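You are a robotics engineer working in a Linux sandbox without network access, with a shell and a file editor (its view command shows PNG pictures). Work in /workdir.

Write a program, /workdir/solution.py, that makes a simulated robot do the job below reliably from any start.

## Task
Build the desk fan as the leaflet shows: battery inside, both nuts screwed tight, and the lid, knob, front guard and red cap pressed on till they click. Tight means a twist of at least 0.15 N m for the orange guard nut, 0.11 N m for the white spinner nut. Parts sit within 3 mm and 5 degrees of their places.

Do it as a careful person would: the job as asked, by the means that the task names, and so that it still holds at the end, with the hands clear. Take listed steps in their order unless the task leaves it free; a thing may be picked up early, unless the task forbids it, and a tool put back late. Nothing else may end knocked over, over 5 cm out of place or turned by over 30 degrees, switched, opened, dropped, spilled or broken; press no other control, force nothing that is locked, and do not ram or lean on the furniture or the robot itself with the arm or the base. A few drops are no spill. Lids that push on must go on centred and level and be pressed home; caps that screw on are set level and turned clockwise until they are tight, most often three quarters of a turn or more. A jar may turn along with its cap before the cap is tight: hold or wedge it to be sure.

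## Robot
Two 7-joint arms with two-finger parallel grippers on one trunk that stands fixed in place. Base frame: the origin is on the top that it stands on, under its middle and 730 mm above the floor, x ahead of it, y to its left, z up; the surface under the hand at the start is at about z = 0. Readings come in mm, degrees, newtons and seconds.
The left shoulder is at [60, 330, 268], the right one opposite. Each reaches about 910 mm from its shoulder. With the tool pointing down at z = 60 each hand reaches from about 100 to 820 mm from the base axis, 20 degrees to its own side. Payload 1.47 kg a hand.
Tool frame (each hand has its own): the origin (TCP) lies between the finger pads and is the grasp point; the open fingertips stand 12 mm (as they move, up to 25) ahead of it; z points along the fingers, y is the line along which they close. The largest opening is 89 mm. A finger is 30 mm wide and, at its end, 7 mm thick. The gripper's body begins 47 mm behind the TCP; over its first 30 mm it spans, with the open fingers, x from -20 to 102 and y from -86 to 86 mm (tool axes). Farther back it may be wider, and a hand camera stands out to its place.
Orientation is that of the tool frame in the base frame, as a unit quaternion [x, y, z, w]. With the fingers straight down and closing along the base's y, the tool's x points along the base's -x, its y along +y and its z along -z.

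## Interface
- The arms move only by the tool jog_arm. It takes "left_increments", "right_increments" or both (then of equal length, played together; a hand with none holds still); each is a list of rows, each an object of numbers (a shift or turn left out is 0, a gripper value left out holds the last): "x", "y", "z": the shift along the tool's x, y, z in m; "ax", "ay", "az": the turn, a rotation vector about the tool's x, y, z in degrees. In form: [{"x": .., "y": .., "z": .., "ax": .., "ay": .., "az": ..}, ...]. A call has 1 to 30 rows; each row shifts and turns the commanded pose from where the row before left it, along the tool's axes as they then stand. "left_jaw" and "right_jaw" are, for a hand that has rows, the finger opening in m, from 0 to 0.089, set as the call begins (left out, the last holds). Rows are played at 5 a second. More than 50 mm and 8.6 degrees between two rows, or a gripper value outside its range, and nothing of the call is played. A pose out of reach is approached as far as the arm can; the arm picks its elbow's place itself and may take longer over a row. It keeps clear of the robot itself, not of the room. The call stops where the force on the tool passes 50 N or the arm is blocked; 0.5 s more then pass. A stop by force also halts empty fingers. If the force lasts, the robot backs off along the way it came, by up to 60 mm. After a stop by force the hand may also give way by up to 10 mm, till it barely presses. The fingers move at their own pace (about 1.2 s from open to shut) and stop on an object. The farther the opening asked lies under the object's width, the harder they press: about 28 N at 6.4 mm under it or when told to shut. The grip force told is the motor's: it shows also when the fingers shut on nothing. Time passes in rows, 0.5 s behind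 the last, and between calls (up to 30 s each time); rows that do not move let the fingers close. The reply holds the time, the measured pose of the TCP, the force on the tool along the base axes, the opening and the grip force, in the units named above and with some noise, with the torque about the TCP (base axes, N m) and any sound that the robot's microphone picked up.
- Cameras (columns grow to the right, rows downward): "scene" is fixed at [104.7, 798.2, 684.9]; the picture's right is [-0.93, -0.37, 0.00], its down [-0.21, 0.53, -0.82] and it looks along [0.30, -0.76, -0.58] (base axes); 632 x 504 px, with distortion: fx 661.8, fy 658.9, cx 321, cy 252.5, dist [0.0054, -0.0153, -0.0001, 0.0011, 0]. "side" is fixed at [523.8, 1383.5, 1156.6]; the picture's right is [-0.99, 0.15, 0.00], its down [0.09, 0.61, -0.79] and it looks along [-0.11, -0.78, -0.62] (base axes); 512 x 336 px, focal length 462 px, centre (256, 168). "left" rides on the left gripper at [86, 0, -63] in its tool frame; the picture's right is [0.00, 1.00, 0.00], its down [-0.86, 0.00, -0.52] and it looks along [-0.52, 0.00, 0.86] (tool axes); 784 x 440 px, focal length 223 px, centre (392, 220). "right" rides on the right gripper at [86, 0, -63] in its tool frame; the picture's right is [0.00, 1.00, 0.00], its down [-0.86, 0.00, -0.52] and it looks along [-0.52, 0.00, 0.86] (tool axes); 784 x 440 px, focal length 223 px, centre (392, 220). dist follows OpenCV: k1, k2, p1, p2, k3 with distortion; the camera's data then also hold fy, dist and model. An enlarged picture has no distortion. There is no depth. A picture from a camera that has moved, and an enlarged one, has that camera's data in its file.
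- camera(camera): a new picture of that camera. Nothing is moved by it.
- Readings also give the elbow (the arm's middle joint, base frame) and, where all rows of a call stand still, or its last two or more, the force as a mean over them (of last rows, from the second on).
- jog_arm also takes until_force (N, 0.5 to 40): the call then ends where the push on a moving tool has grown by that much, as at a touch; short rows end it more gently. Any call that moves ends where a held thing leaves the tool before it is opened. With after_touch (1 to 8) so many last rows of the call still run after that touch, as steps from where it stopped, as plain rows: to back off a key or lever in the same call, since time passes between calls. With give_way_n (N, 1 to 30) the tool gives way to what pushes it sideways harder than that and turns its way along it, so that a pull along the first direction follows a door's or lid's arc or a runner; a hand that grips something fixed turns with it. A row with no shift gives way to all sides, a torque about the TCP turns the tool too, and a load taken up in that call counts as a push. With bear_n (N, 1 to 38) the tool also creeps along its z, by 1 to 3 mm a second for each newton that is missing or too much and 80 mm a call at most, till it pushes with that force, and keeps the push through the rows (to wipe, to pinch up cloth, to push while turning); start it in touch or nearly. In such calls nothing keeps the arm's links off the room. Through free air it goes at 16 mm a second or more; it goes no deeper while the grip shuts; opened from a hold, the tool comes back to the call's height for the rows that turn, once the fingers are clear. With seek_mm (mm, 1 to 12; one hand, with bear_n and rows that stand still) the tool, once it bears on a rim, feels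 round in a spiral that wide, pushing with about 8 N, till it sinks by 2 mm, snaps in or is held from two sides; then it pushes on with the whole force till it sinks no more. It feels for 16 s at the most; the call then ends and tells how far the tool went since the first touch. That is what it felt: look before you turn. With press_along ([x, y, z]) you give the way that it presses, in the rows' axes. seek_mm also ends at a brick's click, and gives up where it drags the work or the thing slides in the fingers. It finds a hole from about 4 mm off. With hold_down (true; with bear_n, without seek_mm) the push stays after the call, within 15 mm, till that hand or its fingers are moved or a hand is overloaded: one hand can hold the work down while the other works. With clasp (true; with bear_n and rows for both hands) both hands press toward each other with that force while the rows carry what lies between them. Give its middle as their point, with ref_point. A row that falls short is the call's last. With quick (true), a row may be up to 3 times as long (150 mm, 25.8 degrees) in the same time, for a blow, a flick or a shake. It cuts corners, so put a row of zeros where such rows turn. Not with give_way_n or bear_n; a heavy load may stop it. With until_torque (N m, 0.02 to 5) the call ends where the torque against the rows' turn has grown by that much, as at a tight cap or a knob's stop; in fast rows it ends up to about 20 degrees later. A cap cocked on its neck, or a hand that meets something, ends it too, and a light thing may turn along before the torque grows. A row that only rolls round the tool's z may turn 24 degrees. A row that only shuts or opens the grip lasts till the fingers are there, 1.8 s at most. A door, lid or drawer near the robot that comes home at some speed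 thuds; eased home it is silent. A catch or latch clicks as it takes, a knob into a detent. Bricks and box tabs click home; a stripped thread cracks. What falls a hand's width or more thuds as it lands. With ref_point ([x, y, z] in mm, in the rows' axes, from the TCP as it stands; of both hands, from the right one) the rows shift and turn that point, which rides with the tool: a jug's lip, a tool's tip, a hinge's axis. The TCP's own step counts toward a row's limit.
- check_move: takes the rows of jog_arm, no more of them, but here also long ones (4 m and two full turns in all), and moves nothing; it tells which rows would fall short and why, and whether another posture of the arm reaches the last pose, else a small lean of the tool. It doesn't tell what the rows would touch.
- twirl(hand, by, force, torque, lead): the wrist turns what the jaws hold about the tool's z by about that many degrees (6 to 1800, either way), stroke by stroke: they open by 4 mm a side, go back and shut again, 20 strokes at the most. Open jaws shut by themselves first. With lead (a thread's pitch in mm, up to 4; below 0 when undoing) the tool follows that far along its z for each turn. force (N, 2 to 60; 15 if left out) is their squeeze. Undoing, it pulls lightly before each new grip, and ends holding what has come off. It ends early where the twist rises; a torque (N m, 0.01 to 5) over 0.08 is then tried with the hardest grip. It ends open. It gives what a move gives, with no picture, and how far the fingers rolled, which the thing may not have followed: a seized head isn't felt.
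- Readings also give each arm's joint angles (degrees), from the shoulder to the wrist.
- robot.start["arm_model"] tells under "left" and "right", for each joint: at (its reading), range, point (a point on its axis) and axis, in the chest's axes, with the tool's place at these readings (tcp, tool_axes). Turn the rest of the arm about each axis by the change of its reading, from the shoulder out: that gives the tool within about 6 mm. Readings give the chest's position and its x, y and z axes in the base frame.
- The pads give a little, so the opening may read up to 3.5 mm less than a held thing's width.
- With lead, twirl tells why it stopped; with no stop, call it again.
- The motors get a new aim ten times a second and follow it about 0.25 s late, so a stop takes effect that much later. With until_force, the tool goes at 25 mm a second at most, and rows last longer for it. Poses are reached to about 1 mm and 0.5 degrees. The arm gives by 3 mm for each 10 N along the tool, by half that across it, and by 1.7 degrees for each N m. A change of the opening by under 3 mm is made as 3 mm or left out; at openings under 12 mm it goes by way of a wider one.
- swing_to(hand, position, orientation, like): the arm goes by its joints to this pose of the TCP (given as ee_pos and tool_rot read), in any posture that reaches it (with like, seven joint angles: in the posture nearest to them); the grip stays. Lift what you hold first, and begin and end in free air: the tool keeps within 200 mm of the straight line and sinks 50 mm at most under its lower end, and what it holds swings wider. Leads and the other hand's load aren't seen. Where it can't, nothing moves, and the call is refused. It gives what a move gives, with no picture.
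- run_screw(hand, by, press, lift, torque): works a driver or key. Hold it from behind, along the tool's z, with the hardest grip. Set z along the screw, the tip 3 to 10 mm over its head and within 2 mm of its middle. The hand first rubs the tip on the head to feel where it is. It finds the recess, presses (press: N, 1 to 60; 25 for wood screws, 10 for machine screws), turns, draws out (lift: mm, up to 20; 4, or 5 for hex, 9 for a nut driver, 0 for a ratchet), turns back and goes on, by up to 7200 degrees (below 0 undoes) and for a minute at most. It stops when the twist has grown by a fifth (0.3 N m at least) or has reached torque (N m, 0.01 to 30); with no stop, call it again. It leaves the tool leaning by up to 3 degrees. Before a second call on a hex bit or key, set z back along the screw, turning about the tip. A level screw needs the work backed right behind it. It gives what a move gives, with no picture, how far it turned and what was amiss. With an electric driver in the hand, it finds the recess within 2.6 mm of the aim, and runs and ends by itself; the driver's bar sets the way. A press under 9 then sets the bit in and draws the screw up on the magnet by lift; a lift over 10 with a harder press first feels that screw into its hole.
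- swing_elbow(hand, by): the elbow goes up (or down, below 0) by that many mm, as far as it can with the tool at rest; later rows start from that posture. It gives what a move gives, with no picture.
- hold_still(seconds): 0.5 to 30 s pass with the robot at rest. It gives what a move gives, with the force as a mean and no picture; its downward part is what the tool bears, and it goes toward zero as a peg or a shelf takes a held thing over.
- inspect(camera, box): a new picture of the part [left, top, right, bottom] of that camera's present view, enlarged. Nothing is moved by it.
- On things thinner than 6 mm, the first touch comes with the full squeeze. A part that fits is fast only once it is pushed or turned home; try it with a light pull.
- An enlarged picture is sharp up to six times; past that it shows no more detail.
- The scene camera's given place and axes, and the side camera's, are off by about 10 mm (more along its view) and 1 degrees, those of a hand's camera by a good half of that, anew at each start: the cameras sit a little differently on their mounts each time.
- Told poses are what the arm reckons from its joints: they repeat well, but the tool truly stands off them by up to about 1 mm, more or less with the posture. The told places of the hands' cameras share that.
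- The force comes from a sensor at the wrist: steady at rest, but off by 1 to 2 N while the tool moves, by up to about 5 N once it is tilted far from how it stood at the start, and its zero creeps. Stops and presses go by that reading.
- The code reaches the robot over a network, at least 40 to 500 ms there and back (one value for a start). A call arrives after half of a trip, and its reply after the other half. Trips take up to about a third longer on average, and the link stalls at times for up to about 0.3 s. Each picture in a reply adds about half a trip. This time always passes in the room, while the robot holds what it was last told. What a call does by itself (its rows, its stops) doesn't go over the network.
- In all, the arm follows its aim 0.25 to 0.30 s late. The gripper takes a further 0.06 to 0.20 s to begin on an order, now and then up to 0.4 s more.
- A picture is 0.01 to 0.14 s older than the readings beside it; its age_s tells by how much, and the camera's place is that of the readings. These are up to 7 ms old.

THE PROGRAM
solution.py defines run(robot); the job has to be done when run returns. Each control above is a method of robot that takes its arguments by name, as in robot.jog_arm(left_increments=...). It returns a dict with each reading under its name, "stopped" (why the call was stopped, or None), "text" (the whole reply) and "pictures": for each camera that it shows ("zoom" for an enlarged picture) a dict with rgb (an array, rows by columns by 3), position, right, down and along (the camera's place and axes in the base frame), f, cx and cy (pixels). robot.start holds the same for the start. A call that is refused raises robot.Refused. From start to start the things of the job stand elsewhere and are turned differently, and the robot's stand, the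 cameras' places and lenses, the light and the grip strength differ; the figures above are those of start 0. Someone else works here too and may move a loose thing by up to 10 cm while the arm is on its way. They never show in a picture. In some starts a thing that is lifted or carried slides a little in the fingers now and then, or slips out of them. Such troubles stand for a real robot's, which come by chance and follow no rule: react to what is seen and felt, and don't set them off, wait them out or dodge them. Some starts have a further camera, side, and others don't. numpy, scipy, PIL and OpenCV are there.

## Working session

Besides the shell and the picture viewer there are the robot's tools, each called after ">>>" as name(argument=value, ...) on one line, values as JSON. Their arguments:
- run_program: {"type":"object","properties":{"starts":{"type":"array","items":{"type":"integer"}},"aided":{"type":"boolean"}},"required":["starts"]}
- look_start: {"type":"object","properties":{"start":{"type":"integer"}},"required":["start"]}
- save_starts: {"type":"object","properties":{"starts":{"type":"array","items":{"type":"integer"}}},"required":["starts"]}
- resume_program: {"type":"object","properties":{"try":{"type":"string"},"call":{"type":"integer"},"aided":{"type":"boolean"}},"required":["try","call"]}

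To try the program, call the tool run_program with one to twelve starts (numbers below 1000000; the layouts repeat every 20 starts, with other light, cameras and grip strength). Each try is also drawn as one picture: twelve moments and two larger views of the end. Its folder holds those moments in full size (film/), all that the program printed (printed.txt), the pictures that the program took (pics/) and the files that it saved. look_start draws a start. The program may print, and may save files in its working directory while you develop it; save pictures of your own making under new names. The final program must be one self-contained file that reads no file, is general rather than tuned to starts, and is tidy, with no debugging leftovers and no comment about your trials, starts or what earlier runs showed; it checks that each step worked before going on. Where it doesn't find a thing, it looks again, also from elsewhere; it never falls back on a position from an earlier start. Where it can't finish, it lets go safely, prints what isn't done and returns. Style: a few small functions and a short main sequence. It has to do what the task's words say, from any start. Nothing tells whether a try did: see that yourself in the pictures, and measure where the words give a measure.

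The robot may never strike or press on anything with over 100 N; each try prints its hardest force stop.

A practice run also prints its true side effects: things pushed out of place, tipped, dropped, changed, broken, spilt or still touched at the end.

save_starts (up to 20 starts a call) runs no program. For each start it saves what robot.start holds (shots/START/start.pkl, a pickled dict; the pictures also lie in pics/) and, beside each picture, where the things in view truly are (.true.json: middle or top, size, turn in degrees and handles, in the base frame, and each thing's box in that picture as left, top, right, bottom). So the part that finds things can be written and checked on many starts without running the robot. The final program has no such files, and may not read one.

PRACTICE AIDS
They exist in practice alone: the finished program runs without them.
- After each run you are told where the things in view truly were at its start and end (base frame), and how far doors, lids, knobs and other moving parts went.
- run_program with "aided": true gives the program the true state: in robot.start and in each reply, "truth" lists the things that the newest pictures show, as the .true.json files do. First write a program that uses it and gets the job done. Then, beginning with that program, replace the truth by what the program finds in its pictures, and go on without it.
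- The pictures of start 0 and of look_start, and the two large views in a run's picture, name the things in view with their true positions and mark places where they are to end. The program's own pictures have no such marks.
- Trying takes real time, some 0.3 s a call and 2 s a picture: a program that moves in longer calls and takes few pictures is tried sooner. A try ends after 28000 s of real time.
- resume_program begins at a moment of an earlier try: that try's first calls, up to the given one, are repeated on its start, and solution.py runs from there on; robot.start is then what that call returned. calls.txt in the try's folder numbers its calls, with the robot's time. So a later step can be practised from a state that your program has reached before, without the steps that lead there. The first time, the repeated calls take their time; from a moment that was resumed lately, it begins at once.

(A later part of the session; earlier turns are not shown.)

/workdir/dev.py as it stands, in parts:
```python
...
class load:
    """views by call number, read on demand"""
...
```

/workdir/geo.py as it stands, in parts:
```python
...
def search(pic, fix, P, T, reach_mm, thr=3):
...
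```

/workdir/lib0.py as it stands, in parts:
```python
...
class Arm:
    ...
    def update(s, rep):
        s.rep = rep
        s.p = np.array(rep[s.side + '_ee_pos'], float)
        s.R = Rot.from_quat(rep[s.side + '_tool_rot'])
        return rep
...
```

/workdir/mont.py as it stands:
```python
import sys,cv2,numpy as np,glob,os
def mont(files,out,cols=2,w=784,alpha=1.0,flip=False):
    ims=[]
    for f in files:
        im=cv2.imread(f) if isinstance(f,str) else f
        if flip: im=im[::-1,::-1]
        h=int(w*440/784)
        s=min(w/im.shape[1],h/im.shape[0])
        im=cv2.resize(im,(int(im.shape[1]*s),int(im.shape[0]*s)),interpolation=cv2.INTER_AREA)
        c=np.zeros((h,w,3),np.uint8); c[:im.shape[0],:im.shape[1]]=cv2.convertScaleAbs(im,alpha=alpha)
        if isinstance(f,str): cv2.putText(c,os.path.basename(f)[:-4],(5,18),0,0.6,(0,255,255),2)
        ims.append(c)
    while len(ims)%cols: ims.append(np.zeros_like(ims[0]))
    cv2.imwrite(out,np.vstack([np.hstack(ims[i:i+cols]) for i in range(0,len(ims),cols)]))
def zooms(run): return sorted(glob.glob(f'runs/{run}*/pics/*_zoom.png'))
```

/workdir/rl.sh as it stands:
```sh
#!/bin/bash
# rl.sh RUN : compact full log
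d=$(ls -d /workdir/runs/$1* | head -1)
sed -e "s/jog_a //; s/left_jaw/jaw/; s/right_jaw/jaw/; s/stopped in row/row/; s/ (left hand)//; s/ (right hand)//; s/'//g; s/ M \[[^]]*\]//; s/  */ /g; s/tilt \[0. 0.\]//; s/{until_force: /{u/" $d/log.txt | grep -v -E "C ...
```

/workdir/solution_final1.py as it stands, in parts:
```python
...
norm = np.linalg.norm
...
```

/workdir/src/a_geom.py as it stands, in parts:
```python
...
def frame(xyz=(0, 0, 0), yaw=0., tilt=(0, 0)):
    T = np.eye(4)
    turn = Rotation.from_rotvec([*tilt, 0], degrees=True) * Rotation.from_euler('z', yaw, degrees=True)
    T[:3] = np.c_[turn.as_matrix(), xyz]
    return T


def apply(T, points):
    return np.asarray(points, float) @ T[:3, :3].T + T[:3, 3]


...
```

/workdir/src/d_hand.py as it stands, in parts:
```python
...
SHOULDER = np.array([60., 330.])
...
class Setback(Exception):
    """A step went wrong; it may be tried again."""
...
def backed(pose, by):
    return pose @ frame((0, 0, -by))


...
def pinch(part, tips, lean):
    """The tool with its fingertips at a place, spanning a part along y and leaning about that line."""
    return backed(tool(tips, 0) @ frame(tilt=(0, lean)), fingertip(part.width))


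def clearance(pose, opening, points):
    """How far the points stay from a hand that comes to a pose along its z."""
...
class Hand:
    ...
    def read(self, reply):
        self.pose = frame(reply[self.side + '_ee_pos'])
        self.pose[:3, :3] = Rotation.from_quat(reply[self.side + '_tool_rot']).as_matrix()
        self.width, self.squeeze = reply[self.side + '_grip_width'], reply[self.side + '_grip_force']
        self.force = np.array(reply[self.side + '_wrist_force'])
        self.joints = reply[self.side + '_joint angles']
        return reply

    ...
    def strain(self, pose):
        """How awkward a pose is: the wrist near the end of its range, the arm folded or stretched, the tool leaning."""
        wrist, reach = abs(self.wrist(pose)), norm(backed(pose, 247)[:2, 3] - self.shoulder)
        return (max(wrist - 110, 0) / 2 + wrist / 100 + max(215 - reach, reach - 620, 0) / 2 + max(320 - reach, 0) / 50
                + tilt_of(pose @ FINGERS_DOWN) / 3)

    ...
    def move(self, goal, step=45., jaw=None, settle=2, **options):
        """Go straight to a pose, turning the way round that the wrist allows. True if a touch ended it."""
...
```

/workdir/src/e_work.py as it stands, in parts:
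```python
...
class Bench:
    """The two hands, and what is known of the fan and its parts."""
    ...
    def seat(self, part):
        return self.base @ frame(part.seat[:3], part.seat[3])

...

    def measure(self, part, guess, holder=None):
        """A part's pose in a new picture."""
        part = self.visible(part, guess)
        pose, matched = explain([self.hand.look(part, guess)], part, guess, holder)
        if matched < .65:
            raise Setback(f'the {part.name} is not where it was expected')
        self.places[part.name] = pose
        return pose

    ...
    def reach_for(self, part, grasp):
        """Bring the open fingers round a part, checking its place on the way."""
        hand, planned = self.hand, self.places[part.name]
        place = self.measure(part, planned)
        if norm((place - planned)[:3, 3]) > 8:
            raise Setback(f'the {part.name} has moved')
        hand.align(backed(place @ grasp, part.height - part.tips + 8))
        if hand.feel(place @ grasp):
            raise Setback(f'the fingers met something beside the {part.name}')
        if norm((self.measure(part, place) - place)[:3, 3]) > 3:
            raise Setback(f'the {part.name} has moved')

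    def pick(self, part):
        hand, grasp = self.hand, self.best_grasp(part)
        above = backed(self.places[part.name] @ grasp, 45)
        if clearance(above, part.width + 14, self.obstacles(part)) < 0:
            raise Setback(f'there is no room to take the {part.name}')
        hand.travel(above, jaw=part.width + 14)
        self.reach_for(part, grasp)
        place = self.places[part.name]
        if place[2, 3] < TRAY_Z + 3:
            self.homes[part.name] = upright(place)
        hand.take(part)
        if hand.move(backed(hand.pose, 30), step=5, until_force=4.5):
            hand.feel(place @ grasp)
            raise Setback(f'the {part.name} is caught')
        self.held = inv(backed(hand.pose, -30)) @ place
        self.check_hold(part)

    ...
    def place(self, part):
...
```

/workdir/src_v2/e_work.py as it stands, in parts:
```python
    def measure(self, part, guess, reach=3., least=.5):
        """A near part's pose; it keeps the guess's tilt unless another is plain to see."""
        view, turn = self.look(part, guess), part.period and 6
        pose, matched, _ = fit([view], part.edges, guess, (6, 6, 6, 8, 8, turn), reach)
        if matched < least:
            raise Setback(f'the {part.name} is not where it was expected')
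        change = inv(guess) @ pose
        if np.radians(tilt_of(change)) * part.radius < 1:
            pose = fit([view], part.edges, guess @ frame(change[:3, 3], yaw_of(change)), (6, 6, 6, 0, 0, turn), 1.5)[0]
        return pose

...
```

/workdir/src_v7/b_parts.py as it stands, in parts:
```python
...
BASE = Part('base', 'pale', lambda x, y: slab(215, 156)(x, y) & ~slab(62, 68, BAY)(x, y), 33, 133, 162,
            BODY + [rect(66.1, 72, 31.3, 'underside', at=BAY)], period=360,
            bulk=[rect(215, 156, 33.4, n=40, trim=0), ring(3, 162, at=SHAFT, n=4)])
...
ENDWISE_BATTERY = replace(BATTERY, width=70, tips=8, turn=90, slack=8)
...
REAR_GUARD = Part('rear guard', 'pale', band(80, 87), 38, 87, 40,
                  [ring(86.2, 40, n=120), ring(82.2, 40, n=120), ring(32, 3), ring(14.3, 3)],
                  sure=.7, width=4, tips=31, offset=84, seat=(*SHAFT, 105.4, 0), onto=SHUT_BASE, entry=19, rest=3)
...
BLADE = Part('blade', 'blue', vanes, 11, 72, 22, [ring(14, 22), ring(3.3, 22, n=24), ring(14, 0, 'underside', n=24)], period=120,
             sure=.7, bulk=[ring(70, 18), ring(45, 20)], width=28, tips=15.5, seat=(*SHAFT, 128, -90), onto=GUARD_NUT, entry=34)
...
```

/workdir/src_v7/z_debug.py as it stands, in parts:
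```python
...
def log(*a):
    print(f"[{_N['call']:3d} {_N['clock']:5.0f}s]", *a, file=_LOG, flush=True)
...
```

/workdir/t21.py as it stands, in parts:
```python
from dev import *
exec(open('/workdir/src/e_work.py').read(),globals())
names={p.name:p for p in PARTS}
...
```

```bash
cd /workdir && ./rl.sh 037_start83 314 321 190; echo; ./rl.sh 037_start84 70 86 190; echo; ./rl.sh 037_start88 305 332 170; ls runs/037_start67/state_* | head -20
```

```text
[314 896s] r {u6} -> [420.5, -289.3, 92.7] y-164.9 t0.3 j [-7, 149, -10] el [78, -323, 565] w 57.6 0.0 F [0.5, 1.3, -0.6] 
[315 898s] r {u4.5} -> [420.9, -290.4, 74.7] y-164.9 t0.1 j [-4, 150, -10] el [92, -323, 564] w 57.6 0.1 F [0.8, 1.5, -0.4] 
[316 898s] fit front guard [ 421.09 -289.61 4. ] yaw 0.0  q 0.92 moved [0.34 0.03 0. ]
[317 902s] r {jaw: 0.035} -> [421.0, -290.0, 75.5] y-164.9 t0.2 j [-4, 150, -10] el [92, -323, 564] w 42.4 27.3 F [0.1, 2.3, 1.9] 
[318 903s] r {u4.5} -> [420.6, -290.2, 75.5] y-164.9 t0.1 j [-4, 150, -10] el [91, -323, 564] w 42.4 27.0 F [0.4, 1.0, 0.3] row 1: TOUCH 
[319 904s] r {u4.5} -> [421.5, -289.2, 75.7] y-164.9 t0.2 j [-4, 150, -10] el [92, -323, 564] w 42.4 26.4 F [0.0, 1.0, -0.7] 
[319 904s] setback the front guard is caught
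[319 904s] SETBACK the front guard is caught
[320 905s] swing r {hand: right, by: 250} -> [421.5, -289.3, 75.7] y-164.9 t0.2 j [-4, 150, -10] el [92, -323, 564] w 42.4 26.9 F [-0.1, 1.7, -0.6] [right hand out of reach, approached as fa
[321 908s] r {jaw: 0.052} -> [421.5, -289.4, 74.5] y-164.9 t0.2 j [-4, 150, -10] el [93, -323, 564] w 51.6 0.1 F [0.3, 1.9, -0.9] 

[ 70 136s] r -> [320.5, -419.5, 288.8] y90.1 t0.2 j [-41, 142, 70] el [-82, -277, 524] w 88.8 0.0 F [0.2, 0.1, -0.1] 
[ 70 136s] grasp [439.35 93.58 40.17] yaw 84.2  room -7.7
[ 70 136s] seat [217.87 74. -9.5 ] 0.0
[ 70 136s] grasp [434.59 94.06 32.22] yaw 174.2 tilt [ -1.5 -14.92] room 17.9
[ 71 140s] l {jaw: 0.084} -> [373.8, 99.5, 263.7] y174.4 t15.1 j [-26, 140, 39] el [-7, 379, 554] w 84.0 0.0 F [-0.4, 0.4, 0.5] 
[ 72 143s] l {jaw: 0.084} -> [422.9, 95.5, 75.2] y174.1 t14.7 j [3, 147, 47] el [117, 294, 558] w 84.0 0.2 F [-0.5, 0.4, 0.2] 
[ 73 143s] fit battery [438.15 93.71 4. ] yaw 84.2  q 1.00 moved [-1.2 0.13 0. ]
[ 74 146s] l {u6} -> [428.1, 95.3, 50.7] y174.1 t14.7 j [8, 146, 51] el [139, 281, 551] w 84.0 0.0 F [-0.4, 0.2, 0.1] 
[ 75 147s] l {u6} -> [428.8, 94.9, 50.6] y174.4 t15.2 j [8, 146, 54] el [139, 280, 551] w 84.0 0.1 F [-0.5, 0.3, 0.2] 
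[ 76 149s] l {u6} -> [428.7, 94.2, 50.6] y174.1 t15.2 j [8, 146, 52] el [139, 281, 551] w 84.0 0.2 F [-0.5, 0.3, 0.3] 
[ 77 151s] l {u6} -> [427.7, 94.9, 50.5] y174.5 t14.7 j [8, 146, 52] el [139, 281, 551] w 84.0 0.0 F [-0.5, 0.3, 0.4] 
[ 78 152s] l {u6} -> [429.0, 94.4, 50.6] y174.2 t15.0 j [8, 146, 52] el [139, 281, 551] w 84.0 0.0 F [-0.5, 0.2, 0.1] 
[ 79 155s] l {u4.5} -> [433.3, 94.1, 32.0] y174.2 t15.0 j [12, 145, 55] el [156, 270, 543] w 84.0 0.0 F [-0.3, 0.3, 0.3] 
[ 80 155s] fit battery [437.81 93.77 4. ] yaw 84.5  q 0.57 moved [-0.34 0.06 0. ]
[ 80 155s] setback the battery is not where it was expected
[ 80 155s] SETBACK the battery is not where it was expected
[ 81 157s] swing l {hand: left, by: 250} -> [433.3, 94.1, 32.1] y174.2 t15.1 j [12, 145, 55] el [156, 270, 543] w 84.0 0.1 F [-0.3, 0.3, 0.3] [left hand out of reach, approached as far as th
[ 82 159s] l -> [427.0, 94.9, 56.4] y174.1 t15.1 j [7, 146, 51] el [134, 284, 553] w 84.0 0.1 F [-0.1, 0.3, 0.4] 
[ 83 160s] l {jaw: 0.084} -> [421.4, 95.0, 75.5] y174.1 t15.1 j [3, 147, 48] el [116, 294, 558] w 84.0 0.0 F [-0.4, 0.3, 0.4] 
[ 84 160s] fit battery [437.9 93.58 4. ] yaw 84.2  q 1.00 moved [-0.25 -0.13 0. ]
[ 84 160s] posture battery 0 [437.94 93.58 4.15] yaw 84.2  q 1.00
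[ 84 160s] posture battery 1 [428.75 94.49 -14.19] yaw 84.3  q 0.78
[ 84 160s] fit battery [437.9 93.58 4. ] yaw 84.2  q 1.00 moved [-0.04 -0. 0. ]
[ 84 160s] FOUND battery 0 [437.9 93.58 4. ] yaw 84.2 
[ 84 160s] seat [216.42 74. -9.5 ] 0.0
[ 84 160s] grasp [437.9 93.58 40.17] yaw 84.2  room -7.8
[ 84 160s] seat [216.42 74. -9.5 ] 0.0
[ 84 160s] grasp [433.15 94.06 32.22] yaw 174.2 tilt [ -1.5 -14.92] room 16.5
[ 85 166s] l -> [370.7, 100.2, 263.4] y174.1 t15.1 j [-27, 141, 39] el [-8, 384, 553] w 84.0 0.0 F [-0.5, 0.3, 0.0] 
[ 86 167s] l {jaw: 0.084} -> [371.9, 100.4, 263.1] y174.2 t15.0 j [-27, 140, 39] el [-7, 383, 553] w 84.0 0.1 F [-0.6, 0.4, 0.1] 

[305 698s] sight guard nut [ 352.54 -102.88 112.2 ] yaw -0.1  q 0.94 moved [-0.71 -4.52 0. ]
[306 701s] l -> [351.6, -102.1, 218.2] y132.5 t0.3 j [11, 106, 6] el [105, 236, 547] w 27.9 23.4 F [0.4, -0.5, -0.1] 
[307 701s] held blade [ 351.97 -102.11 178.01] yaw -87.7 tilt [-0.26 0.07] q 0.91 moved [0.06 0.05 0. ]
[308 704s] l {u6} -> [352.4, -102.5, 209.8] y130.3 t0.5 j [12, 107, 4] el [106, 232, 545] w 27.9 22.4 F [0.7, -0.5, -0.3] 
[309 706s] l {u4.5} -> [352.5, -102.6, 194.1] y130.3 t0.5 j [12, 108, 3] el [107, 228, 544] w 27.9 22.7 F [0.3, -0.3, 0.6] row 8: TOUCH 
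[310 706s] held blade [ 352.93 -102.37 154.42] yaw -92.0 tilt [0.02 0.11] q 0.93 moved [0.08 0.07 0.5 ]
[310 706s] seat [ 0.4 0.51 22.42] 0.1
[311 708s] l -> [352.3, -102.5, 196.9] y130.3 t0.5 j [12, 108, 4] el [107, 229, 544] w 27.9 22.4 F [0.3, -0.1, -0.4] 
[312 710s] l {u6} -> [352.2, -102.5, 197.3] y131.8 t0.5 j [12, 108, 5] el [107, 229, 544] w 27.9 22.8 F [0.7, 0.0, -0.3] 
[313 712s] l {u4.5} -> [352.0, -103.3, 172.0] y132.4 t0.9 j [14, 110, 6] el [110, 220, 540] w 27.9 23.0 F [0.6, 0.1, 0.5] row 12: TOUCH 
[314 712s] held blade [ 352.46 -102.85 132.32] yaw -89.4 tilt [0.27 0.1 ] q 0.82 moved [0.04 0.03 0. ]
[314 712s] seat [-0.08 0.03 0.32] 0.3
[315 719s] l {jaw: 0.036} -> [352.0, -103.3, 171.9] y132.4 t0.9 j [14, 110, 6] el [110, 220, 540] w 36.0 0.2 F [0.6, -0.1, -0.1] 
[316 720s] l -> [351.4, -103.6, 197.1] y132.4 t0.9 j [12, 107, 6] el [108, 228, 543] w 36.0 0.1 F [0.4, -0.1, 0.0] 
[317 722s] l {jaw: 0.042} -> [350.9, -104.1, 217.1] y132.4 t0.9 j [11, 105, 6] el [106, 232, 545] w 42.2 0.1 F [0.6, 0.0, -0.5] 
[318 722s] fit blade [ 352.44 -102.79 132.32] yaw -90.9  q 0.63 moved [-0.02 0.05 0. ]
[318 722s] setback the blade is not where it was expected
[318 722s] SETBACK the blade is not where it was expected
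[319 724s] swing l {hand: left, by: 250} -> [350.9, -104.0, 217.0] y132.4 t0.9 j [11, 105, 6] el [106, 232, 545] w 42.2 0.0 F [0.7, 0.0, -0.4] [left hand out of reach, ap
[320 726s] l -> [350.7, -103.8, 242.0] y132.4 t0.9 j [10, 102, 7] el [105, 238, 547] w 42.2 0.0 F [0.9, 0.0, 0.1] 
[321 727s] l {jaw: 0.0422} -> [350.4, -103.9, 262.0] y132.4 t0.9 j [10, 100, 7] el [104, 240, 548] w 42.2 0.0 F [0.3, 0.2, 0.0] 
[322 727s] fit blade [ 352.26 -102.78 132.32] yaw -86.8  q 0.85 moved [-0.2 0.07 0. ]
[323 730s] l -> [350.4, -103.9, 269.8] y132.4 t0.9 j [10, 99, 7] el [104, 241, 549] w 42.2 0.0 F [0.7, 0.2, 0.0] 
[325 731s] l -> [350.8, -44.2, 269.6] y132.4 t0.9 j [0, 110, 5] el [91, 290, 561] w 42.2 0.0 F [0.5, -0.2, 0.2] 
[327 733s] l -> [350.4, -104.3, 269.7] y132.4 t0.9 j [10, 99, 7] el [105, 241, 549] w 42.2 0.2 F [0.3, 0.1, 0.0] 
[327 733s] confirm blade [ 352.42 -102.74 132.32] yaw -88.2  q 0.85 moved [0.17 0.03 0. ]
[327 733s] FOUND blade 0 [ 352.42 -102.74 132.32] yaw -88.2 
[328 733s] sight base [ 284.78 -101.74 4. ] yaw -1.1  q 0.46 moved [-0.06 0.97 0. ]
[328 733s] seat [-0.05 0.32 0.32] 0.0
[328 733s] ===== spinner nut
[328 733s] seat [ 47.17 -131.09 -150. ] 0.0
[329 740s] l -> [320.5, 420.1, 286.3] y-90.3 t0.5 j [-49, 141, 94] el [-105, 429, 495] w 42.2 0.1 F [0.5, -0.1, -0.2] 
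[329 740s] grasp [ 400.53 -237.49 33.2 ] yaw 105.0 tilt [7.73 2.07] room 15.7
[330 743s] r {jaw: 0.04} -> [409.3, -268.5, 268.4] y104.7 t8.0 j [-25, 132, 69] el [-6, -281, 554] w 39.4 0.1 F [-0.4, 0.1, 0.1] 
[331 745s] r {jaw: 0.04} -> [401.8, -244.9, 77.1] y105.2 t8.1 j [-6, 151, 70] el [81, -309, 564] w 40.1 0.0 F [-0.8, 0.2, 0.5] 
[332 745s] fit spinner nut [ 399.7 -235.17 4. ] yaw 0.0  q 1.00 moved [ 0.06 -1.02 0. ]
runs/037_start67/state_142.pkl
runs/037_start67/state_186.pkl
runs/037_start67/state_218.pkl
runs/037_start67/state_261.pkl
runs/037_start67/state_286.pkl
runs/037_start67/state_352.pkl
runs/037_start67/state_400.pkl
runs/037_start67/state_68.pkl
runs/037_start67/state_96.pkl
```

```bash
cd /workdir && ./rl.sh 037_start84 86 112 150 | grep -E "fit|held|setb|grasp|TOUCH"; python3 - <<'E'
from mont import *
import glob
fs=sorted(glob.glob('runs/037_start84/c0[7-9]*_battery.jpg'))
print(fs)
mont([f for f in fs if f[-15:-12]>='073'][:7]+['runs/037_start88/c318_blade.jpg','runs/037_start88/c322_blade.jpg'],'m.png',cols=3,w=520)
E
```

```text
[ 88 170s] fit battery [438. 93.77 4. ] yaw 84.2  q 1.00 moved [0.1 0.19 0. ]
[ 91 176s] fit battery [437.5 93.68 4. ] yaw 84.5  q 0.69 moved [-0.5 -0.09 0. ]
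[ 94 182s] held battery [429.39 94.36 30.4 ] yaw 84.2 tilt [ 0.08 -0.01] q 1.00 moved [-0.4 -0.12 -2.58]
[ 98 192s] l {u4.5} -> [417.0, 125.3, 34.6] y174.3 t15.2 j [8, 151, 55] el [140, 287, 551] w 69.9 23.4 F [-0.5, -0.5, 0.7] row 11: TOUCH 
[101 198s] grasp [420.4 123.89 40.17] yaw 84.2  room 3.1
[105 206s] fit battery [421.8 124.37 4. ] yaw 84.4  q 1.00 moved [1.4 0.48 0. ]
[112 218s] fit battery [421.74 124.48 4. ] yaw 84.4  q 1.00 moved [-0.06 0.12 0. ]
['runs/037_start84/c073_battery.jpg', 'runs/037_start84/c080_battery.jpg', 'runs/037_start84/c084_battery.jpg', 'runs/037_start84/c088_battery.jpg', 'runs/037_start84/c091_battery.jpg', 'runs/037_start84/c094_battery.jpg']
```

View /workdir/m.png

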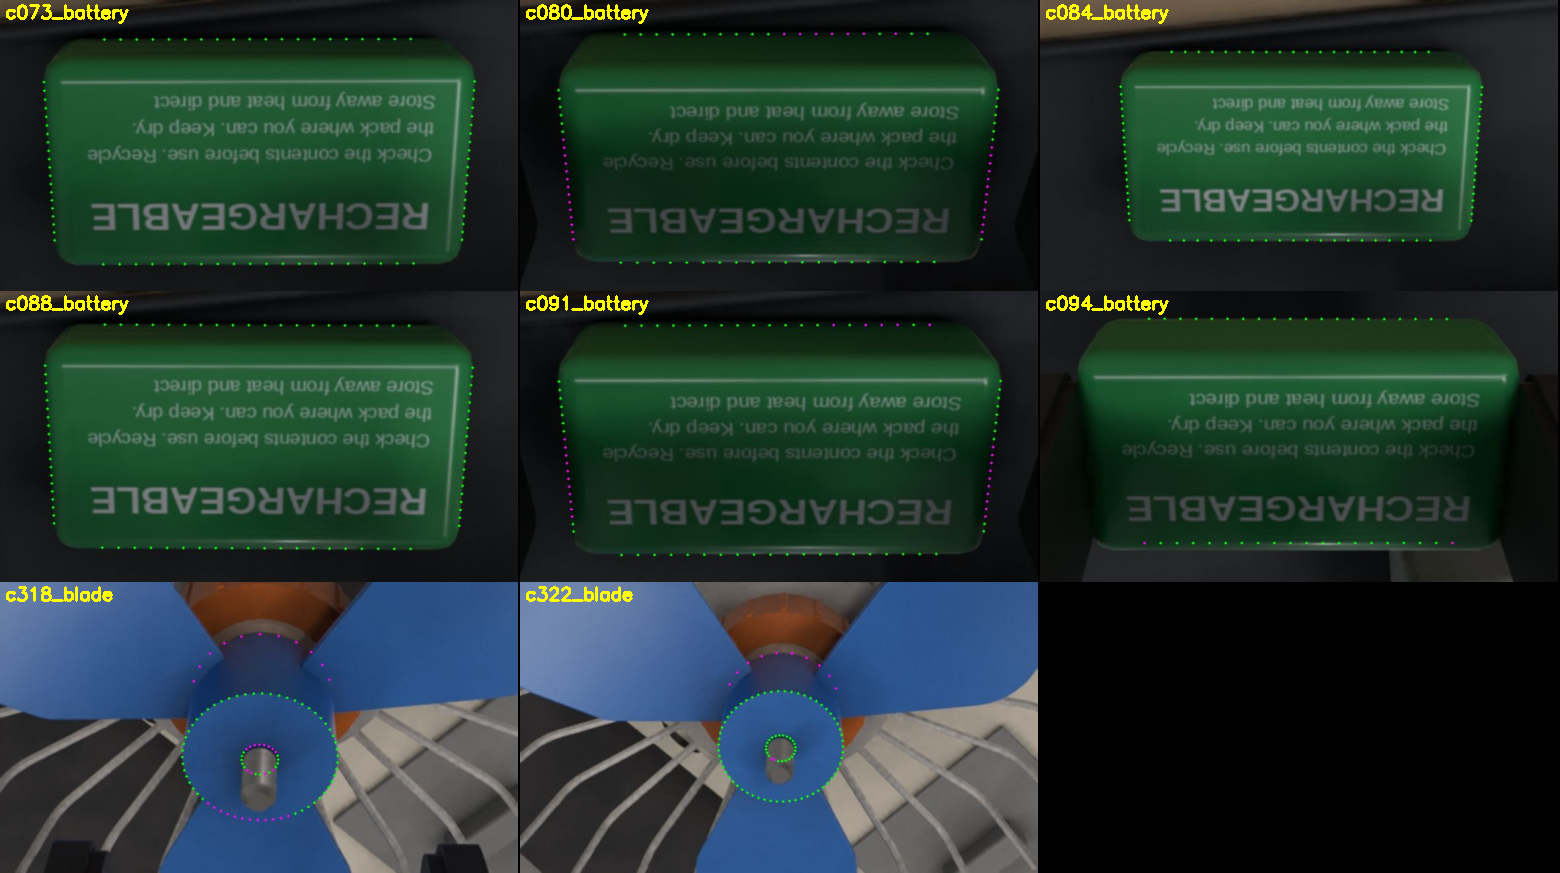

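```bash
cd /workdir && python3 - <<'E'
import glob,re
import numpy as np
rows=[]
for f in sorted(glob.glob('runs/03[357]_*/log.txt')):
    L=open(f).read().split('\n')
    for i,l in enumerate(L):
        if 'setback the' in l and 'not where' in l:
            m=re.search(r'(fit|held|sight) (\D+?) +\d? ?\[(.*?)\].* q ([\d.]+)',L[i-1])
            fo=next((x for x in L[i:] if 'FOUND' in x),'')
            n=re.search(r'FOUND (\D+) (\d) \[(.*?)\]',fo)
            if m and n:
                d=np.linalg.norm(np.array(m[3].split(),float)-np.array(n[3].split(),float))
                print(f[5:16],l[1:4],m[1],m[2],'q',m[4],'true is',round(d),'mm from fit')
print('accepted but low:')
for f in sorted(glob.glob('runs/03[357]_*/log.txt')):
    L=open(f).read().split('\n'); on=False
    for i,l in enumerate(L):
        on|='=====' in l
        m=re.search(r' (fit|held) (\D+?) +\d? ?\[(.*?)\].* q ([\d.]+)',l)
        if on and m and .65<=float(m[4])<.74: print(f[5:16],l[1:4],m[1],m[2],m[4],end=' | ')
E
```

```text
033_start47  73 fit battery q 0.12 true is 42 mm from fit
033_start47 310 held rear guard q 0.57 true is 300 mm from fit
033_start50 185 fit rear guard q 0.23 true is 26 mm from fit
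033_start54  73 fit battery q 0.15 true is 34 mm from fit
033_start54 515 held rear guard q 0.55 true is 303 mm from fit
033_start55 111 fit lid q 0.39 true is 52 mm from fit
033_start55 295 fit blade q 0.64 true is 0 mm from fit
035_start44  91 fit battery q 0.23 true is 27 mm from fit
035_start56 191 fit rear guard q 0.33 true is 27 mm from fit
035_start58 205 fit rear guard q 0.32 true is 147 mm from fit
037_start81  72 fit battery q 0.03 true is 59 mm from fit
037_start82 107 fit lid q 0.48 true is 29 mm from fit
037_start84  80 fit battery q 0.57 true is 0 mm from fit
037_start84 283 fit blade q 0.11 true is 67 mm from fit
037_start86 374 fit front guard q 0.28 true is 32 mm from fit
037_start87 108 fit lid q 0.27 true is 26 mm from fit
037_start88 318 fit blade q 0.63 true is 0 mm from fit
accepted but low:
033_start51 308 fit blade 0.73 | 033_start53 233 held rear guard 0.66 | 033_start55  78 fit battery 0.66 | 035_start58 221 fit blade 0.65 | 035_start58 226 fit blade 0.65 | 035_start58 233 fit blade 0.65 | 035_start58 237 fit blade 0.68 | 035_start58 240 fit blade 0.68 | 035_start58 244 fit blade 0.66 | 035_start58 247 fit blade 0.66 | 035_start58 252 fit blade 0.70 | 035_start59 294 held blade 0.73 | 037_start80 291 held blade 0.68 | 037_start84  91 fit battery 0.69 | 037_start86 331 fit blade 0.72 | 
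```

```bash
cd /workdir && python3 - <<'E'
p='src/e_work.py'
s=open(p).read()
def rep(old,new):
    global s
    assert s.count(old)==1,old
    s=s.replace(old,new)
rep('''    def measure(self, part, guess, holder=None):
        """A part's pose in a new picture."""
''','''    def measure(self, part, guess, holder=None, least=.65):
        """A part's pose in a new picture, in which at least so much of its edges has to match."""
''')
rep('''        if matched < .65:
            raise Setback(f'the {part.name} is not where it was expected')
''','''        if matched < least:
            raise Setback(f'the {part.name} is not where it was expected')
''')
rep('''        if norm((self.measure(part, place) - place)[:3, 3]) > 3:
''','''        if norm((self.measure(part, place, least=.5) - place)[:3, 3]) > 3:  # the fingers now shade it
''')
rep('''        if hand.move(backed(hand.pose, 30), step=5, until_force=4.5):
''','''        lifted = backed(hand.pose, 30)
        if all(hand.move(lifted, step=5, until_force=4.5) for _ in range(2)):  # one stop may be just the strain of the grip
''')
open(p,'w').write(s)
import pickle
st=pickle.load(open('runs/037_start67/state_68.pkl','rb'))
st.update(active=0,recovering=True,call=93,held=None)
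import numpy as np
b=st['places']['battery'].copy(); b[:2,3]=(340,112); st['places']['battery']=b
pickle.dump(st,open('st67.pkl','wb'))
E
./build.sh e_work.py st67.pkl
```

```text
1067 ../solution.py
```

>>> resume_program(try="036_start67", call=93)

```text
start 67: the program ran to its end; ended at 434 s after 115 calls; force stops 0; side effects: none; picture: runs/038_start67/film.png
truly, at the start (base frame, mm): desk fan base middle [284.0, 0.0, 85.0], turned -90.0 degrees; green battery pack middle [389.0, 135.0, 14.0], turned 0.0 degrees; white rear guard middle [368.0, 282.0, 24.0], turned -90.0 degrees; blue fan blade middle [240.0, 161.0, 15.0], turned -120.0 degrees; grey battery lid middle [224.0, -152.0, 14.0], turned -90.0 degrees; yellow speed knob middle [214.0, -240.0, 13.0], turned -90.0 degrees; orange guard nut middle [324.0, -135.0, 11.0], turned -90.0 degrees; white spinner nut middle [399.0, -135.0, 15.0], turned -90.0 degrees; blue rimmed front guard middle [366.0, -282.0, 33.0], turned -90.0 degrees; red centre cap middle [214.0, -310.0, 13.0], turned -90.0 degrees; black parts tray middle [314.0, 0.0, 4.0], turned -90.0 degrees; fan leaflet middle [581.0, 305.0, 133.0], turned -91.0 degrees
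truly, at the end (base frame, mm): desk fan base middle [284.0, 0.0, 85.0], turned -90.0 degrees; green battery pack middle [331.0, 111.0, 14.0], turned -1.0 degrees; white rear guard middle [368.0, 282.0, 24.0], turned -90.0 degrees; blue fan blade middle [240.0, 161.0, 15.0], turned -120.0 degrees; grey battery lid middle [224.0, -152.0, 14.0], turned -90.0 degrees; yellow speed knob middle [214.0, -240.0, 13.0], turned -90.0 degrees; orange guard nut middle [324.0, -135.0, 11.0], turned -90.0 degrees; white spinner nut middle [399.0, -135.0, 15.0], turned -90.0 degrees; blue rimmed front guard middle [366.0, -282.0, 33.0], turned -90.0 degrees; red centre cap middle [214.0, -310.0, 13.0], turned -90.0 degrees; fan leaflet middle [581.0, 305.0, 133.0], turned -91.0 degrees
Not done: battery, lid, knob, rear guard, guard nut, blade, spinner nut, front guard, red cap, because the battery could not be fitted.
```

```bash
cd /workdir && ./rl.sh 038_start67 0 150 200 | head -90
```

```text
[ 94 0s] ===== battery
[ 95 212s] swing l {hand: left, by: 250} -> [331.5, 116.6, 31.9] y88.5 t15.0 j [-1, 159, -94] el [102, 302, 561] w 69.8 23.2 F [-0.4, 0.1, 0.8] [left hand out of reach, approached as far as the arm ca
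[ 96 215s] l {jaw: 0.0798} -> [331.5, 116.6, 31.9] y88.5 t15.1 j [-1, 159, -94] el [102, 302, 561] w 79.2 0.0 F [0.2, 0.0, 0.1] 
[ 97 216s] l -> [331.5, 123.0, 56.5] y88.4 t15.1 j [-11, 162, -73] el [98, 361, 562] w 79.2 0.0 F [0.2, 0.2, -0.2] 
[ 98 218s] l {jaw: 0.0792} -> [332.0, 128.8, 76.2] y88.5 t15.1 j [-16, 162, -66] el [84, 387, 559] w 79.2 0.1 F [0.2, 0.0, 0.0] 
[ 99 218s] fit battery [331.05 112.08 4. ] yaw -1.2  q 1.00 moved [-8.95 0.08 0. ]
[ 99 218s] posture battery 0 [331.04 111.92 4.52] yaw -1.3  q 1.00
[ 99 218s] posture battery 1 [331.25 121.19 -13.88] yaw -1.3  q 0.89
[ 99 218s] fit battery [331.05 112.08 4. ] yaw -1.2  q 1.00 moved [0.01 0.16 0. ]
[ 99 218s] FOUND battery 0 [331.05 112.08 4. ] yaw -1.2 
[100 218s] fit rear guard [367.69 282.53 4. ] yaw 0.0  q 0.99 moved [1.09 0.26 0. ]
[100 218s] FOUND rear guard 0 [367.69 282.53 4. ] yaw 0.0 
[101 218s] fit blade [245.13 171.01 4. ] yaw -0.2  q 0.47 moved [0.37 0.66 0. ]
[102 227s] l -> [332.1, 178.3, 263.0] y88.5 t15.0 j [-45, 147, -55] el [-13, 490, 508] w 79.2 0.1 F [0.1, -0.2, -0.3] 
[103 232s] l -> [282.6, 0.5, 289.1] y-0.1 t0.4 j [-18, 122, -115] el [90, 379, 560] w 79.2 0.0 F [0.5, 0.2, 0.2] 
[105 232s] fit blade [245.46 169.69 4. ] yaw -0.1  q 0.95 moved [0.83 1.52 0. ]
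[105 232s] FOUND blade 0 [245.46 169.69 4. ] yaw -0.1 
[105 232s] seat [110.06 90.12 -9.5 ] 0.0
[105 232s] grasp [331.05 112.08 40.17] yaw 178.8  room -5.9
[105 232s] seat [110.06 90.12 -9.5 ] 0.0
[105 232s] grasp [330.95 107.3 32.22] yaw -91.2 tilt [15. -0.32] room -6.7
[106 240s] l {jaw: 0.084} -> [322.3, 37.9, 267.9] y-134.4 t12.9 j [-15, 126, 104] el [41, 347, 565] w 84.2 0.1 F [0.4, 0.2, 0.3] 
[107 243s] l {jaw: 0.084} -> [330.3, 45.2, 263.6] y-91.5 t14.7 j [-7, 118, 142] el [67, 314, 565] w 84.2 0.1 F [0.4, 0.1, 0.4] 
[108 245s] l {jaw: 0.084} -> [330.4, 96.5, 75.9] y-91.0 t15.1 j [2, 142, 146] el [104, 286, 559] w 84.2 0.0 F [0.4, -0.1, 0.5] 
[109 245s] fit battery [331.09 110.56 4. ] yaw -1.2  q 1.00 moved [ 0.04 -1.53 0. ]
[110 249s] l {u6} -> [331.1, 100.4, 50.7] y-91.4 t15.4 j [5, 143, 148] el [117, 275, 555] w 84.2 0.1 F [0.4, 0.0, 0.6] 
[111 251s] l {u6} -> [330.9, 101.6, 50.8] y-91.1 t14.7 j [5, 143, 147] el [116, 277, 556] w 84.2 0.1 F [0.3, 0.1, 0.5] 
[112 253s] l {u6} -> [331.4, 100.4, 50.5] y-91.1 t15.2 j [5, 143, 147] el [118, 275, 555] w 84.2 0.0 F [0.6, 0.0, 0.4] 
[113 255s] l {u6} -> [330.0, 100.8, 50.6] y-91.6 t15.2 j [5, 143, 147] el [117, 276, 555] w 84.2 0.0 F [0.5, 0.1, 0.5] 
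[114 256s] l {u6} -> [331.5, 100.6, 50.4] y-91.1 t14.7 j [5, 143, 147] el [117, 276, 555] w 84.2 0.0 F [0.4, 0.1, 0.6] 
[115 258s] l {u4.5} -> [331.2, 103.2, 43.6] y-91.1 t14.5 j [6, 144, 147] el [120, 274, 554] w 84.2 0.1 F [-0.1, 0.9, 2.0] row 6: TOUCH 
[115 258s] setback the fingers met something beside the battery
[115 258s] SETBACK the fingers met something beside the battery
[116 260s] swing l {hand: left, by: 250} -> [331.3, 102.8, 43.8] y-91.1 t14.5 j [6, 144, 147] el [120, 274, 554] w 84.2 0.1 F [0.0, 0.3, 1.1] [left hand out of reach, approached as far as the arm can:
[117 262s] l -> [330.9, 96.5, 67.5] y-91.0 t14.7 j [3, 142, 146] el [108, 283, 558] w 84.2 0.1 F [0.5, 0.2, 0.4] 
[118 264s] l {jaw: 0.0842} -> [330.2, 91.4, 86.7] y-91.0 t14.7 j [1, 141, 145] el [99, 290, 560] w 84.2 0.0 F [0.4, 0.0, 0.6] 
[119 264s] fit battery [330.88 110.44 4. ] yaw -1.2  q 1.00 moved [-0.21 -0.12 0. ]
[119 264s] posture battery 0 [330.88 110.46 4.07] yaw -1.2  q 1.00
[119 264s] posture battery 1 [330.68 101.21 -14.31] yaw -1.3  q 0.84
[119 264s] fit battery [330.88 110.44 4. ] yaw -1.2  q 1.00 moved [-0. -0.03 0. ]
[119 264s] FOUND battery 0 [330.88 110.44 4. ] yaw -1.2 
[120 264s] fit rear guard [367.6 281.06 4. ] yaw 0.0  q 1.00 moved [-0.09 -1.46 0. ]
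[120 264s] FOUND rear guard 0 [367.6 281.06 4. ] yaw 0.0 
[121 264s] fit blade [245.22 169.33 4. ] yaw 0.1  q 0.95 moved [-0.24 -0.36 0. ]
[121 264s] FOUND blade 0 [245.22 169.33 4. ] yaw 0.1 
[121 264s] seat [109.89 88.48 -9.5 ] 0.0
[121 264s] grasp [330.88 110.44 40.17] yaw 178.8  room -7.4
[121 264s] seat [109.89 88.48 -9.5 ] 0.0
[121 264s] grasp [330.77 105.66 32.22] yaw -91.2 tilt [15. -0.33] room -5.3
[122 271s] l -> [329.5, 44.1, 263.9] y-91.1 t15.0 j [-7, 117, 143] el [66, 312, 565] w 84.2 0.1 F [0.3, 0.2, 0.3] 
[123 273s] l {jaw: 0.084} -> [329.5, 44.0, 263.8] y-91.1 t15.0 j [-7, 117, 143] el [67, 312, 565] w 84.2 0.0 F [0.3, 0.0, 0.3] 
[124 275s] l {jaw: 0.084} -> [330.8, 93.8, 75.6] y-91.1 t15.0 j [2, 141, 146] el [105, 285, 559] w 84.2 0.1 F [0.1, 0.0, 0.6] 
[125 275s] fit battery [331.1 110.58 4. ] yaw -1.2  q 1.00 moved [0.22 0.15 0. ]
[126 279s] l {u6} -> [331.0, 101.0, 50.8] y-91.5 t15.0 j [5, 143, 147] el [118, 277, 555] w 84.2 0.2 F [0.3, 0.2, 0.6] 
[127 281s] l {u4.5} -> [331.6, 103.1, 44.2] y-91.2 t14.8 j [6, 144, 148] el [121, 275, 554] w 84.2 0.1 F [0.2, 0.0, 0.7] row 6: TOUCH 
[127 281s] setback the fingers met something beside the battery
[127 281s] SETBACK the fingers met something beside the battery
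[128 282s] swing l {hand: left, by: 250} -> [331.6, 102.7, 44.4] y-91.1 t15.0 j [6, 143, 148] el [122, 275, 554] w 84.2 0.0 F [0.2, 0.0, 0.7] [left hand out of reach, approached as far as the arm can:
[129 284s] l -> [331.7, 95.8, 67.9] y-91.3 t15.3 j [3, 141, 146] el [110, 282, 558] w 84.2 0.0 F [0.1, 0.0, 0.5] 
[130 286s] l {jaw: 0.0842} -> [331.9, 90.7, 87.1] y-91.3 t15.3 j [1, 140, 145] el [101, 288, 560] w 84.2 0.1 F [0.4, 0.1, 0.5] 
[131 286s] fit battery [331.22 110.43 4. ] yaw -1.3  q 1.00 moved [ 0.12 -0.16 0. ]
[131 286s] posture battery 0 [331.22 110.5 4.23] yaw -1.2  q 1.00
[131 286s] posture battery 1 [331.02 101.23 -14.17] yaw -1.3  q 0.79
[131 286s] fit battery [331.22 110.43 4. ] yaw -1.3  q 1.00 moved [-0.01 -0.07 0. ]
[131 286s] FOUND battery 0 [331.22 110.43 4. ] yaw -1.3 
[132 286s] fit rear guard [367.94 281.07 4. ] yaw 0.0  q 0.97 moved [0.34 0. 0. ]
[132 286s] FOUND rear guard 0 [367.94 281.07 4. ] yaw 0.0 
[133 286s] fit blade [245.48 169.28 4. ] yaw 0.2  q 0.95 moved [ 0.25 -0.06 0. ]
[133 286s] FOUND blade 0 [245.48 169.28 4. ] yaw 0.2 
[133 286s] seat [110.23 88.47 -9.5 ] 0.0
[133 286s] grasp [331.22 110.43 40.17] yaw 178.7  room -7.4
[133 286s] seat [110.23 88.47 -9.5 ] 0.0
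[133 286s] grasp [331.11 105.65 32.22] yaw -91.3 tilt [15. -0.33] room -5.2
[134 293s] l -> [329.7, 43.0, 263.5] y-91.3 t15.3 j [-6, 117, 142] el [67, 309, 565] w 84.2 0.1 F [0.1, -0.2, 0.6] 
[135 295s] l {jaw: 0.084} -> [330.0, 43.1, 263.3] y-91.2 t14.9 j [-7, 117, 142] el [66, 311, 565] w 84.2 0.1 F [0.4, -0.1, 0.8] 
[136 297s] l {jaw: 0.084} -> [331.3, 95.1, 76.2] y-91.3 t15.0 j [2, 141, 146] el [105, 286, 559] w 84.2 0.0 F [0.4, -0.2, 0.7] 
[137 297s] fit battery [331.03 110.42 4. ] yaw -1.3  q 1.00 moved [-0.18 -0.01 0. ]
[138 301s] l {u6} -> [330.9, 100.8, 50.3] y-91.3 t15.0 j [5, 143, 147] el [119, 277, 555] w 84.2 0.0 F [0.3, 0.1, 0.8] 
[139 303s] l {u4.5} -> [331.5, 102.5, 44.1] y-91.3 t14.8 j [6, 143, 148] el [123, 276, 554] w 84.2 0.0 F [0.3, 0.5, 1.5] row 5: TOUCH 
[139 303s] setback the fingers met something beside the battery
[139 303s] SETBACK the fingers met something beside the battery
[140 304s] swing l {hand: left, by: 250} -> [331.5, 102.3, 44.2] y-91.3 t14.9 j [6, 143, 148] el [123, 275, 554] w 84.2 0.1 F [0.3, 0.5, 1.4] [left hand out of reach, approached as far as the arm can:
[141 306s] l -> [330.7, 96.1, 68.7] y-91.3 t15.0 j [3, 142, 146] el [109, 284, 558] w 84.2 0.0 F [0.3, 0.0, 0.6] 
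[142 308s] l {jaw: 0.0842} -> [330.2, 90.7, 87.2] y-91.3 t15.0 j [1, 140, 145] el [100, 289, 560] w 84.2 0.0 F [0.4, 0.2, 0.5] 
[143 308s] fit battery [331.04 110.64 4. ] yaw -1.2  q 1.00 moved [0. 0.22 0. ]
[143 308s] posture battery 0 [331.04 110.65 4.02] yaw -1.2  q 1.00
[143 308s] posture battery 1 [330.83 101.34 -14.42] yaw -1.2  q 0.79
[143 308s] fit battery [331.04 110.64 4. ] yaw -1.2  q 1.00 moved [-0. -0.01 0. ]
[143 308s] FOUND battery 0 [331.04 110.64 4. ] yaw -1.2 
[144 308s] fit rear guard [367.71 281.17 4. ] yaw 0.0  q 1.00 moved [-0.23 0.1 0. ]
```

```bash
cd /workdir && ls runs/038_start67/*.pkl | head -4; cat > t30.py <<'E'
import pickle,sys,numpy as np,types
src=''.join(open('/workdir/src/'+f).read() for f in 'a_geom.py b_parts.py c_vision.py d_hand.py e_work.py'.split())
S=types.ModuleType('S'); sys.modules['S']=S; exec(src,S.__dict__)
from S import *
np.set_printoptions(precision=1,suppress=True,linewidth=200)
def bench(path):
    st=pickle.load(open(path,'rb'))
    b=Bench.__new__(Bench); b.hands=[]
    for side in ('left','right'):
        h=Hand.__new__(Hand); h.side,h.sign=side,1 if side=='left' else -1; h.shoulder=SHOULDER*(1,h.sign); b.hands.append(h)
    b.base,b.hand,b.places,b.homes,b.fitted,b.held,b.blocked=st['base'],b.hands[st['active']],st['places'],st['homes'],[],None,[]
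    return b
if __name__=='__main__':
    b=bench('runs/038_start67/state_115.pkl'); part=ENDWISE_BATTERY; place=b.places['battery']
    things={p.name:apply(b.seat(p) if p is BASE else b.places[p.name],np.concatenate([*p.edges,*p.bulk])[:,0]) for p in (BASE,BLADE,REAR_GUARD)}
    for yaw in (0,180):
        for lean in (0,-8,8,-15,15,-24,24):
            g=frame(yaw=yaw+90)@pinch(part,(0,0,part.tips+max(15*np.sin(np.radians(abs(lean)))-1.5,0)),lean)
            print(yaw,lean,(place@g)[:3,3],{k:round(float(clearance(place@g,84,v)),1) for k,v in things.items()},'strain',round(b.hand.strain(place@g),1))
E
python3 t30.py
```

```text
runs/038_start67/cams.pkl
runs/038_start67/notes.pkl
runs/038_start67/state_115.pkl
runs/038_start67/state_127.pkl
0 0 [331.1 110.6  30.5] {'base': -14.3, 'blade': -9.8, 'rear guard': 70.5} strain 0.5
0 -8 [331.  108.   30.9] {'base': -14.3, 'blade': -8.5, 'rear guard': 74.1} strain 3.2
0 8 [331.1 113.1  30.9] {'base': -11.8, 'blade': -10.0, 'rear guard': 65.3} strain 3.2
0 -15 [331.  105.8  32.2] {'base': -14.3, 'blade': -5.1, 'rear guard': 75.3} strain 5.5
0 15 [331.2 115.3  32.2] {'base': 20.0, 'blade': -10.0, 'rear guard': 59.0} strain 5.7
0 -24 [330.9 103.   33.5] {'base': -14.5, 'blade': 0.6, 'rear guard': 94.5} strain 8.5
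0 24 [331.3 118.1  33.5] {'base': 21.0, 'blade': -10.0, 'rear guard': 31.2} strain 9.0
180 0 [331.1 110.6  30.5] {'base': 15.1, 'blade': -9.8, 'rear guard': 70.5} strain 10.2
180 -8 [331.1 113.1  30.9] {'base': 18.2, 'blade': -10.0, 'rear guard': 65.3} strain 12.7
180 8 [331.  108.   30.9] {'base': 9.7, 'blade': -8.5, 'rear guard': 74.1} strain 13.0
180 -15 [331.2 115.3  32.2] {'base': 20.0, 'blade': -10.0, 'rear guard': 59.0} strain 15.0
180 15 [331.  105.8  32.2] {'base': -2.4, 'blade': -5.1, 'rear guard': 75.3} strain 15.5
180 -24 [331.3 118.1  33.5] {'base': 21.0, 'blade': -10.0, 'rear guard': 21.6} strain 18.2
180 24 [330.9 103.   33.5] {'base': -13.8, 'blade': 0.6, 'rear guard': 94.5} strain 18.7
```

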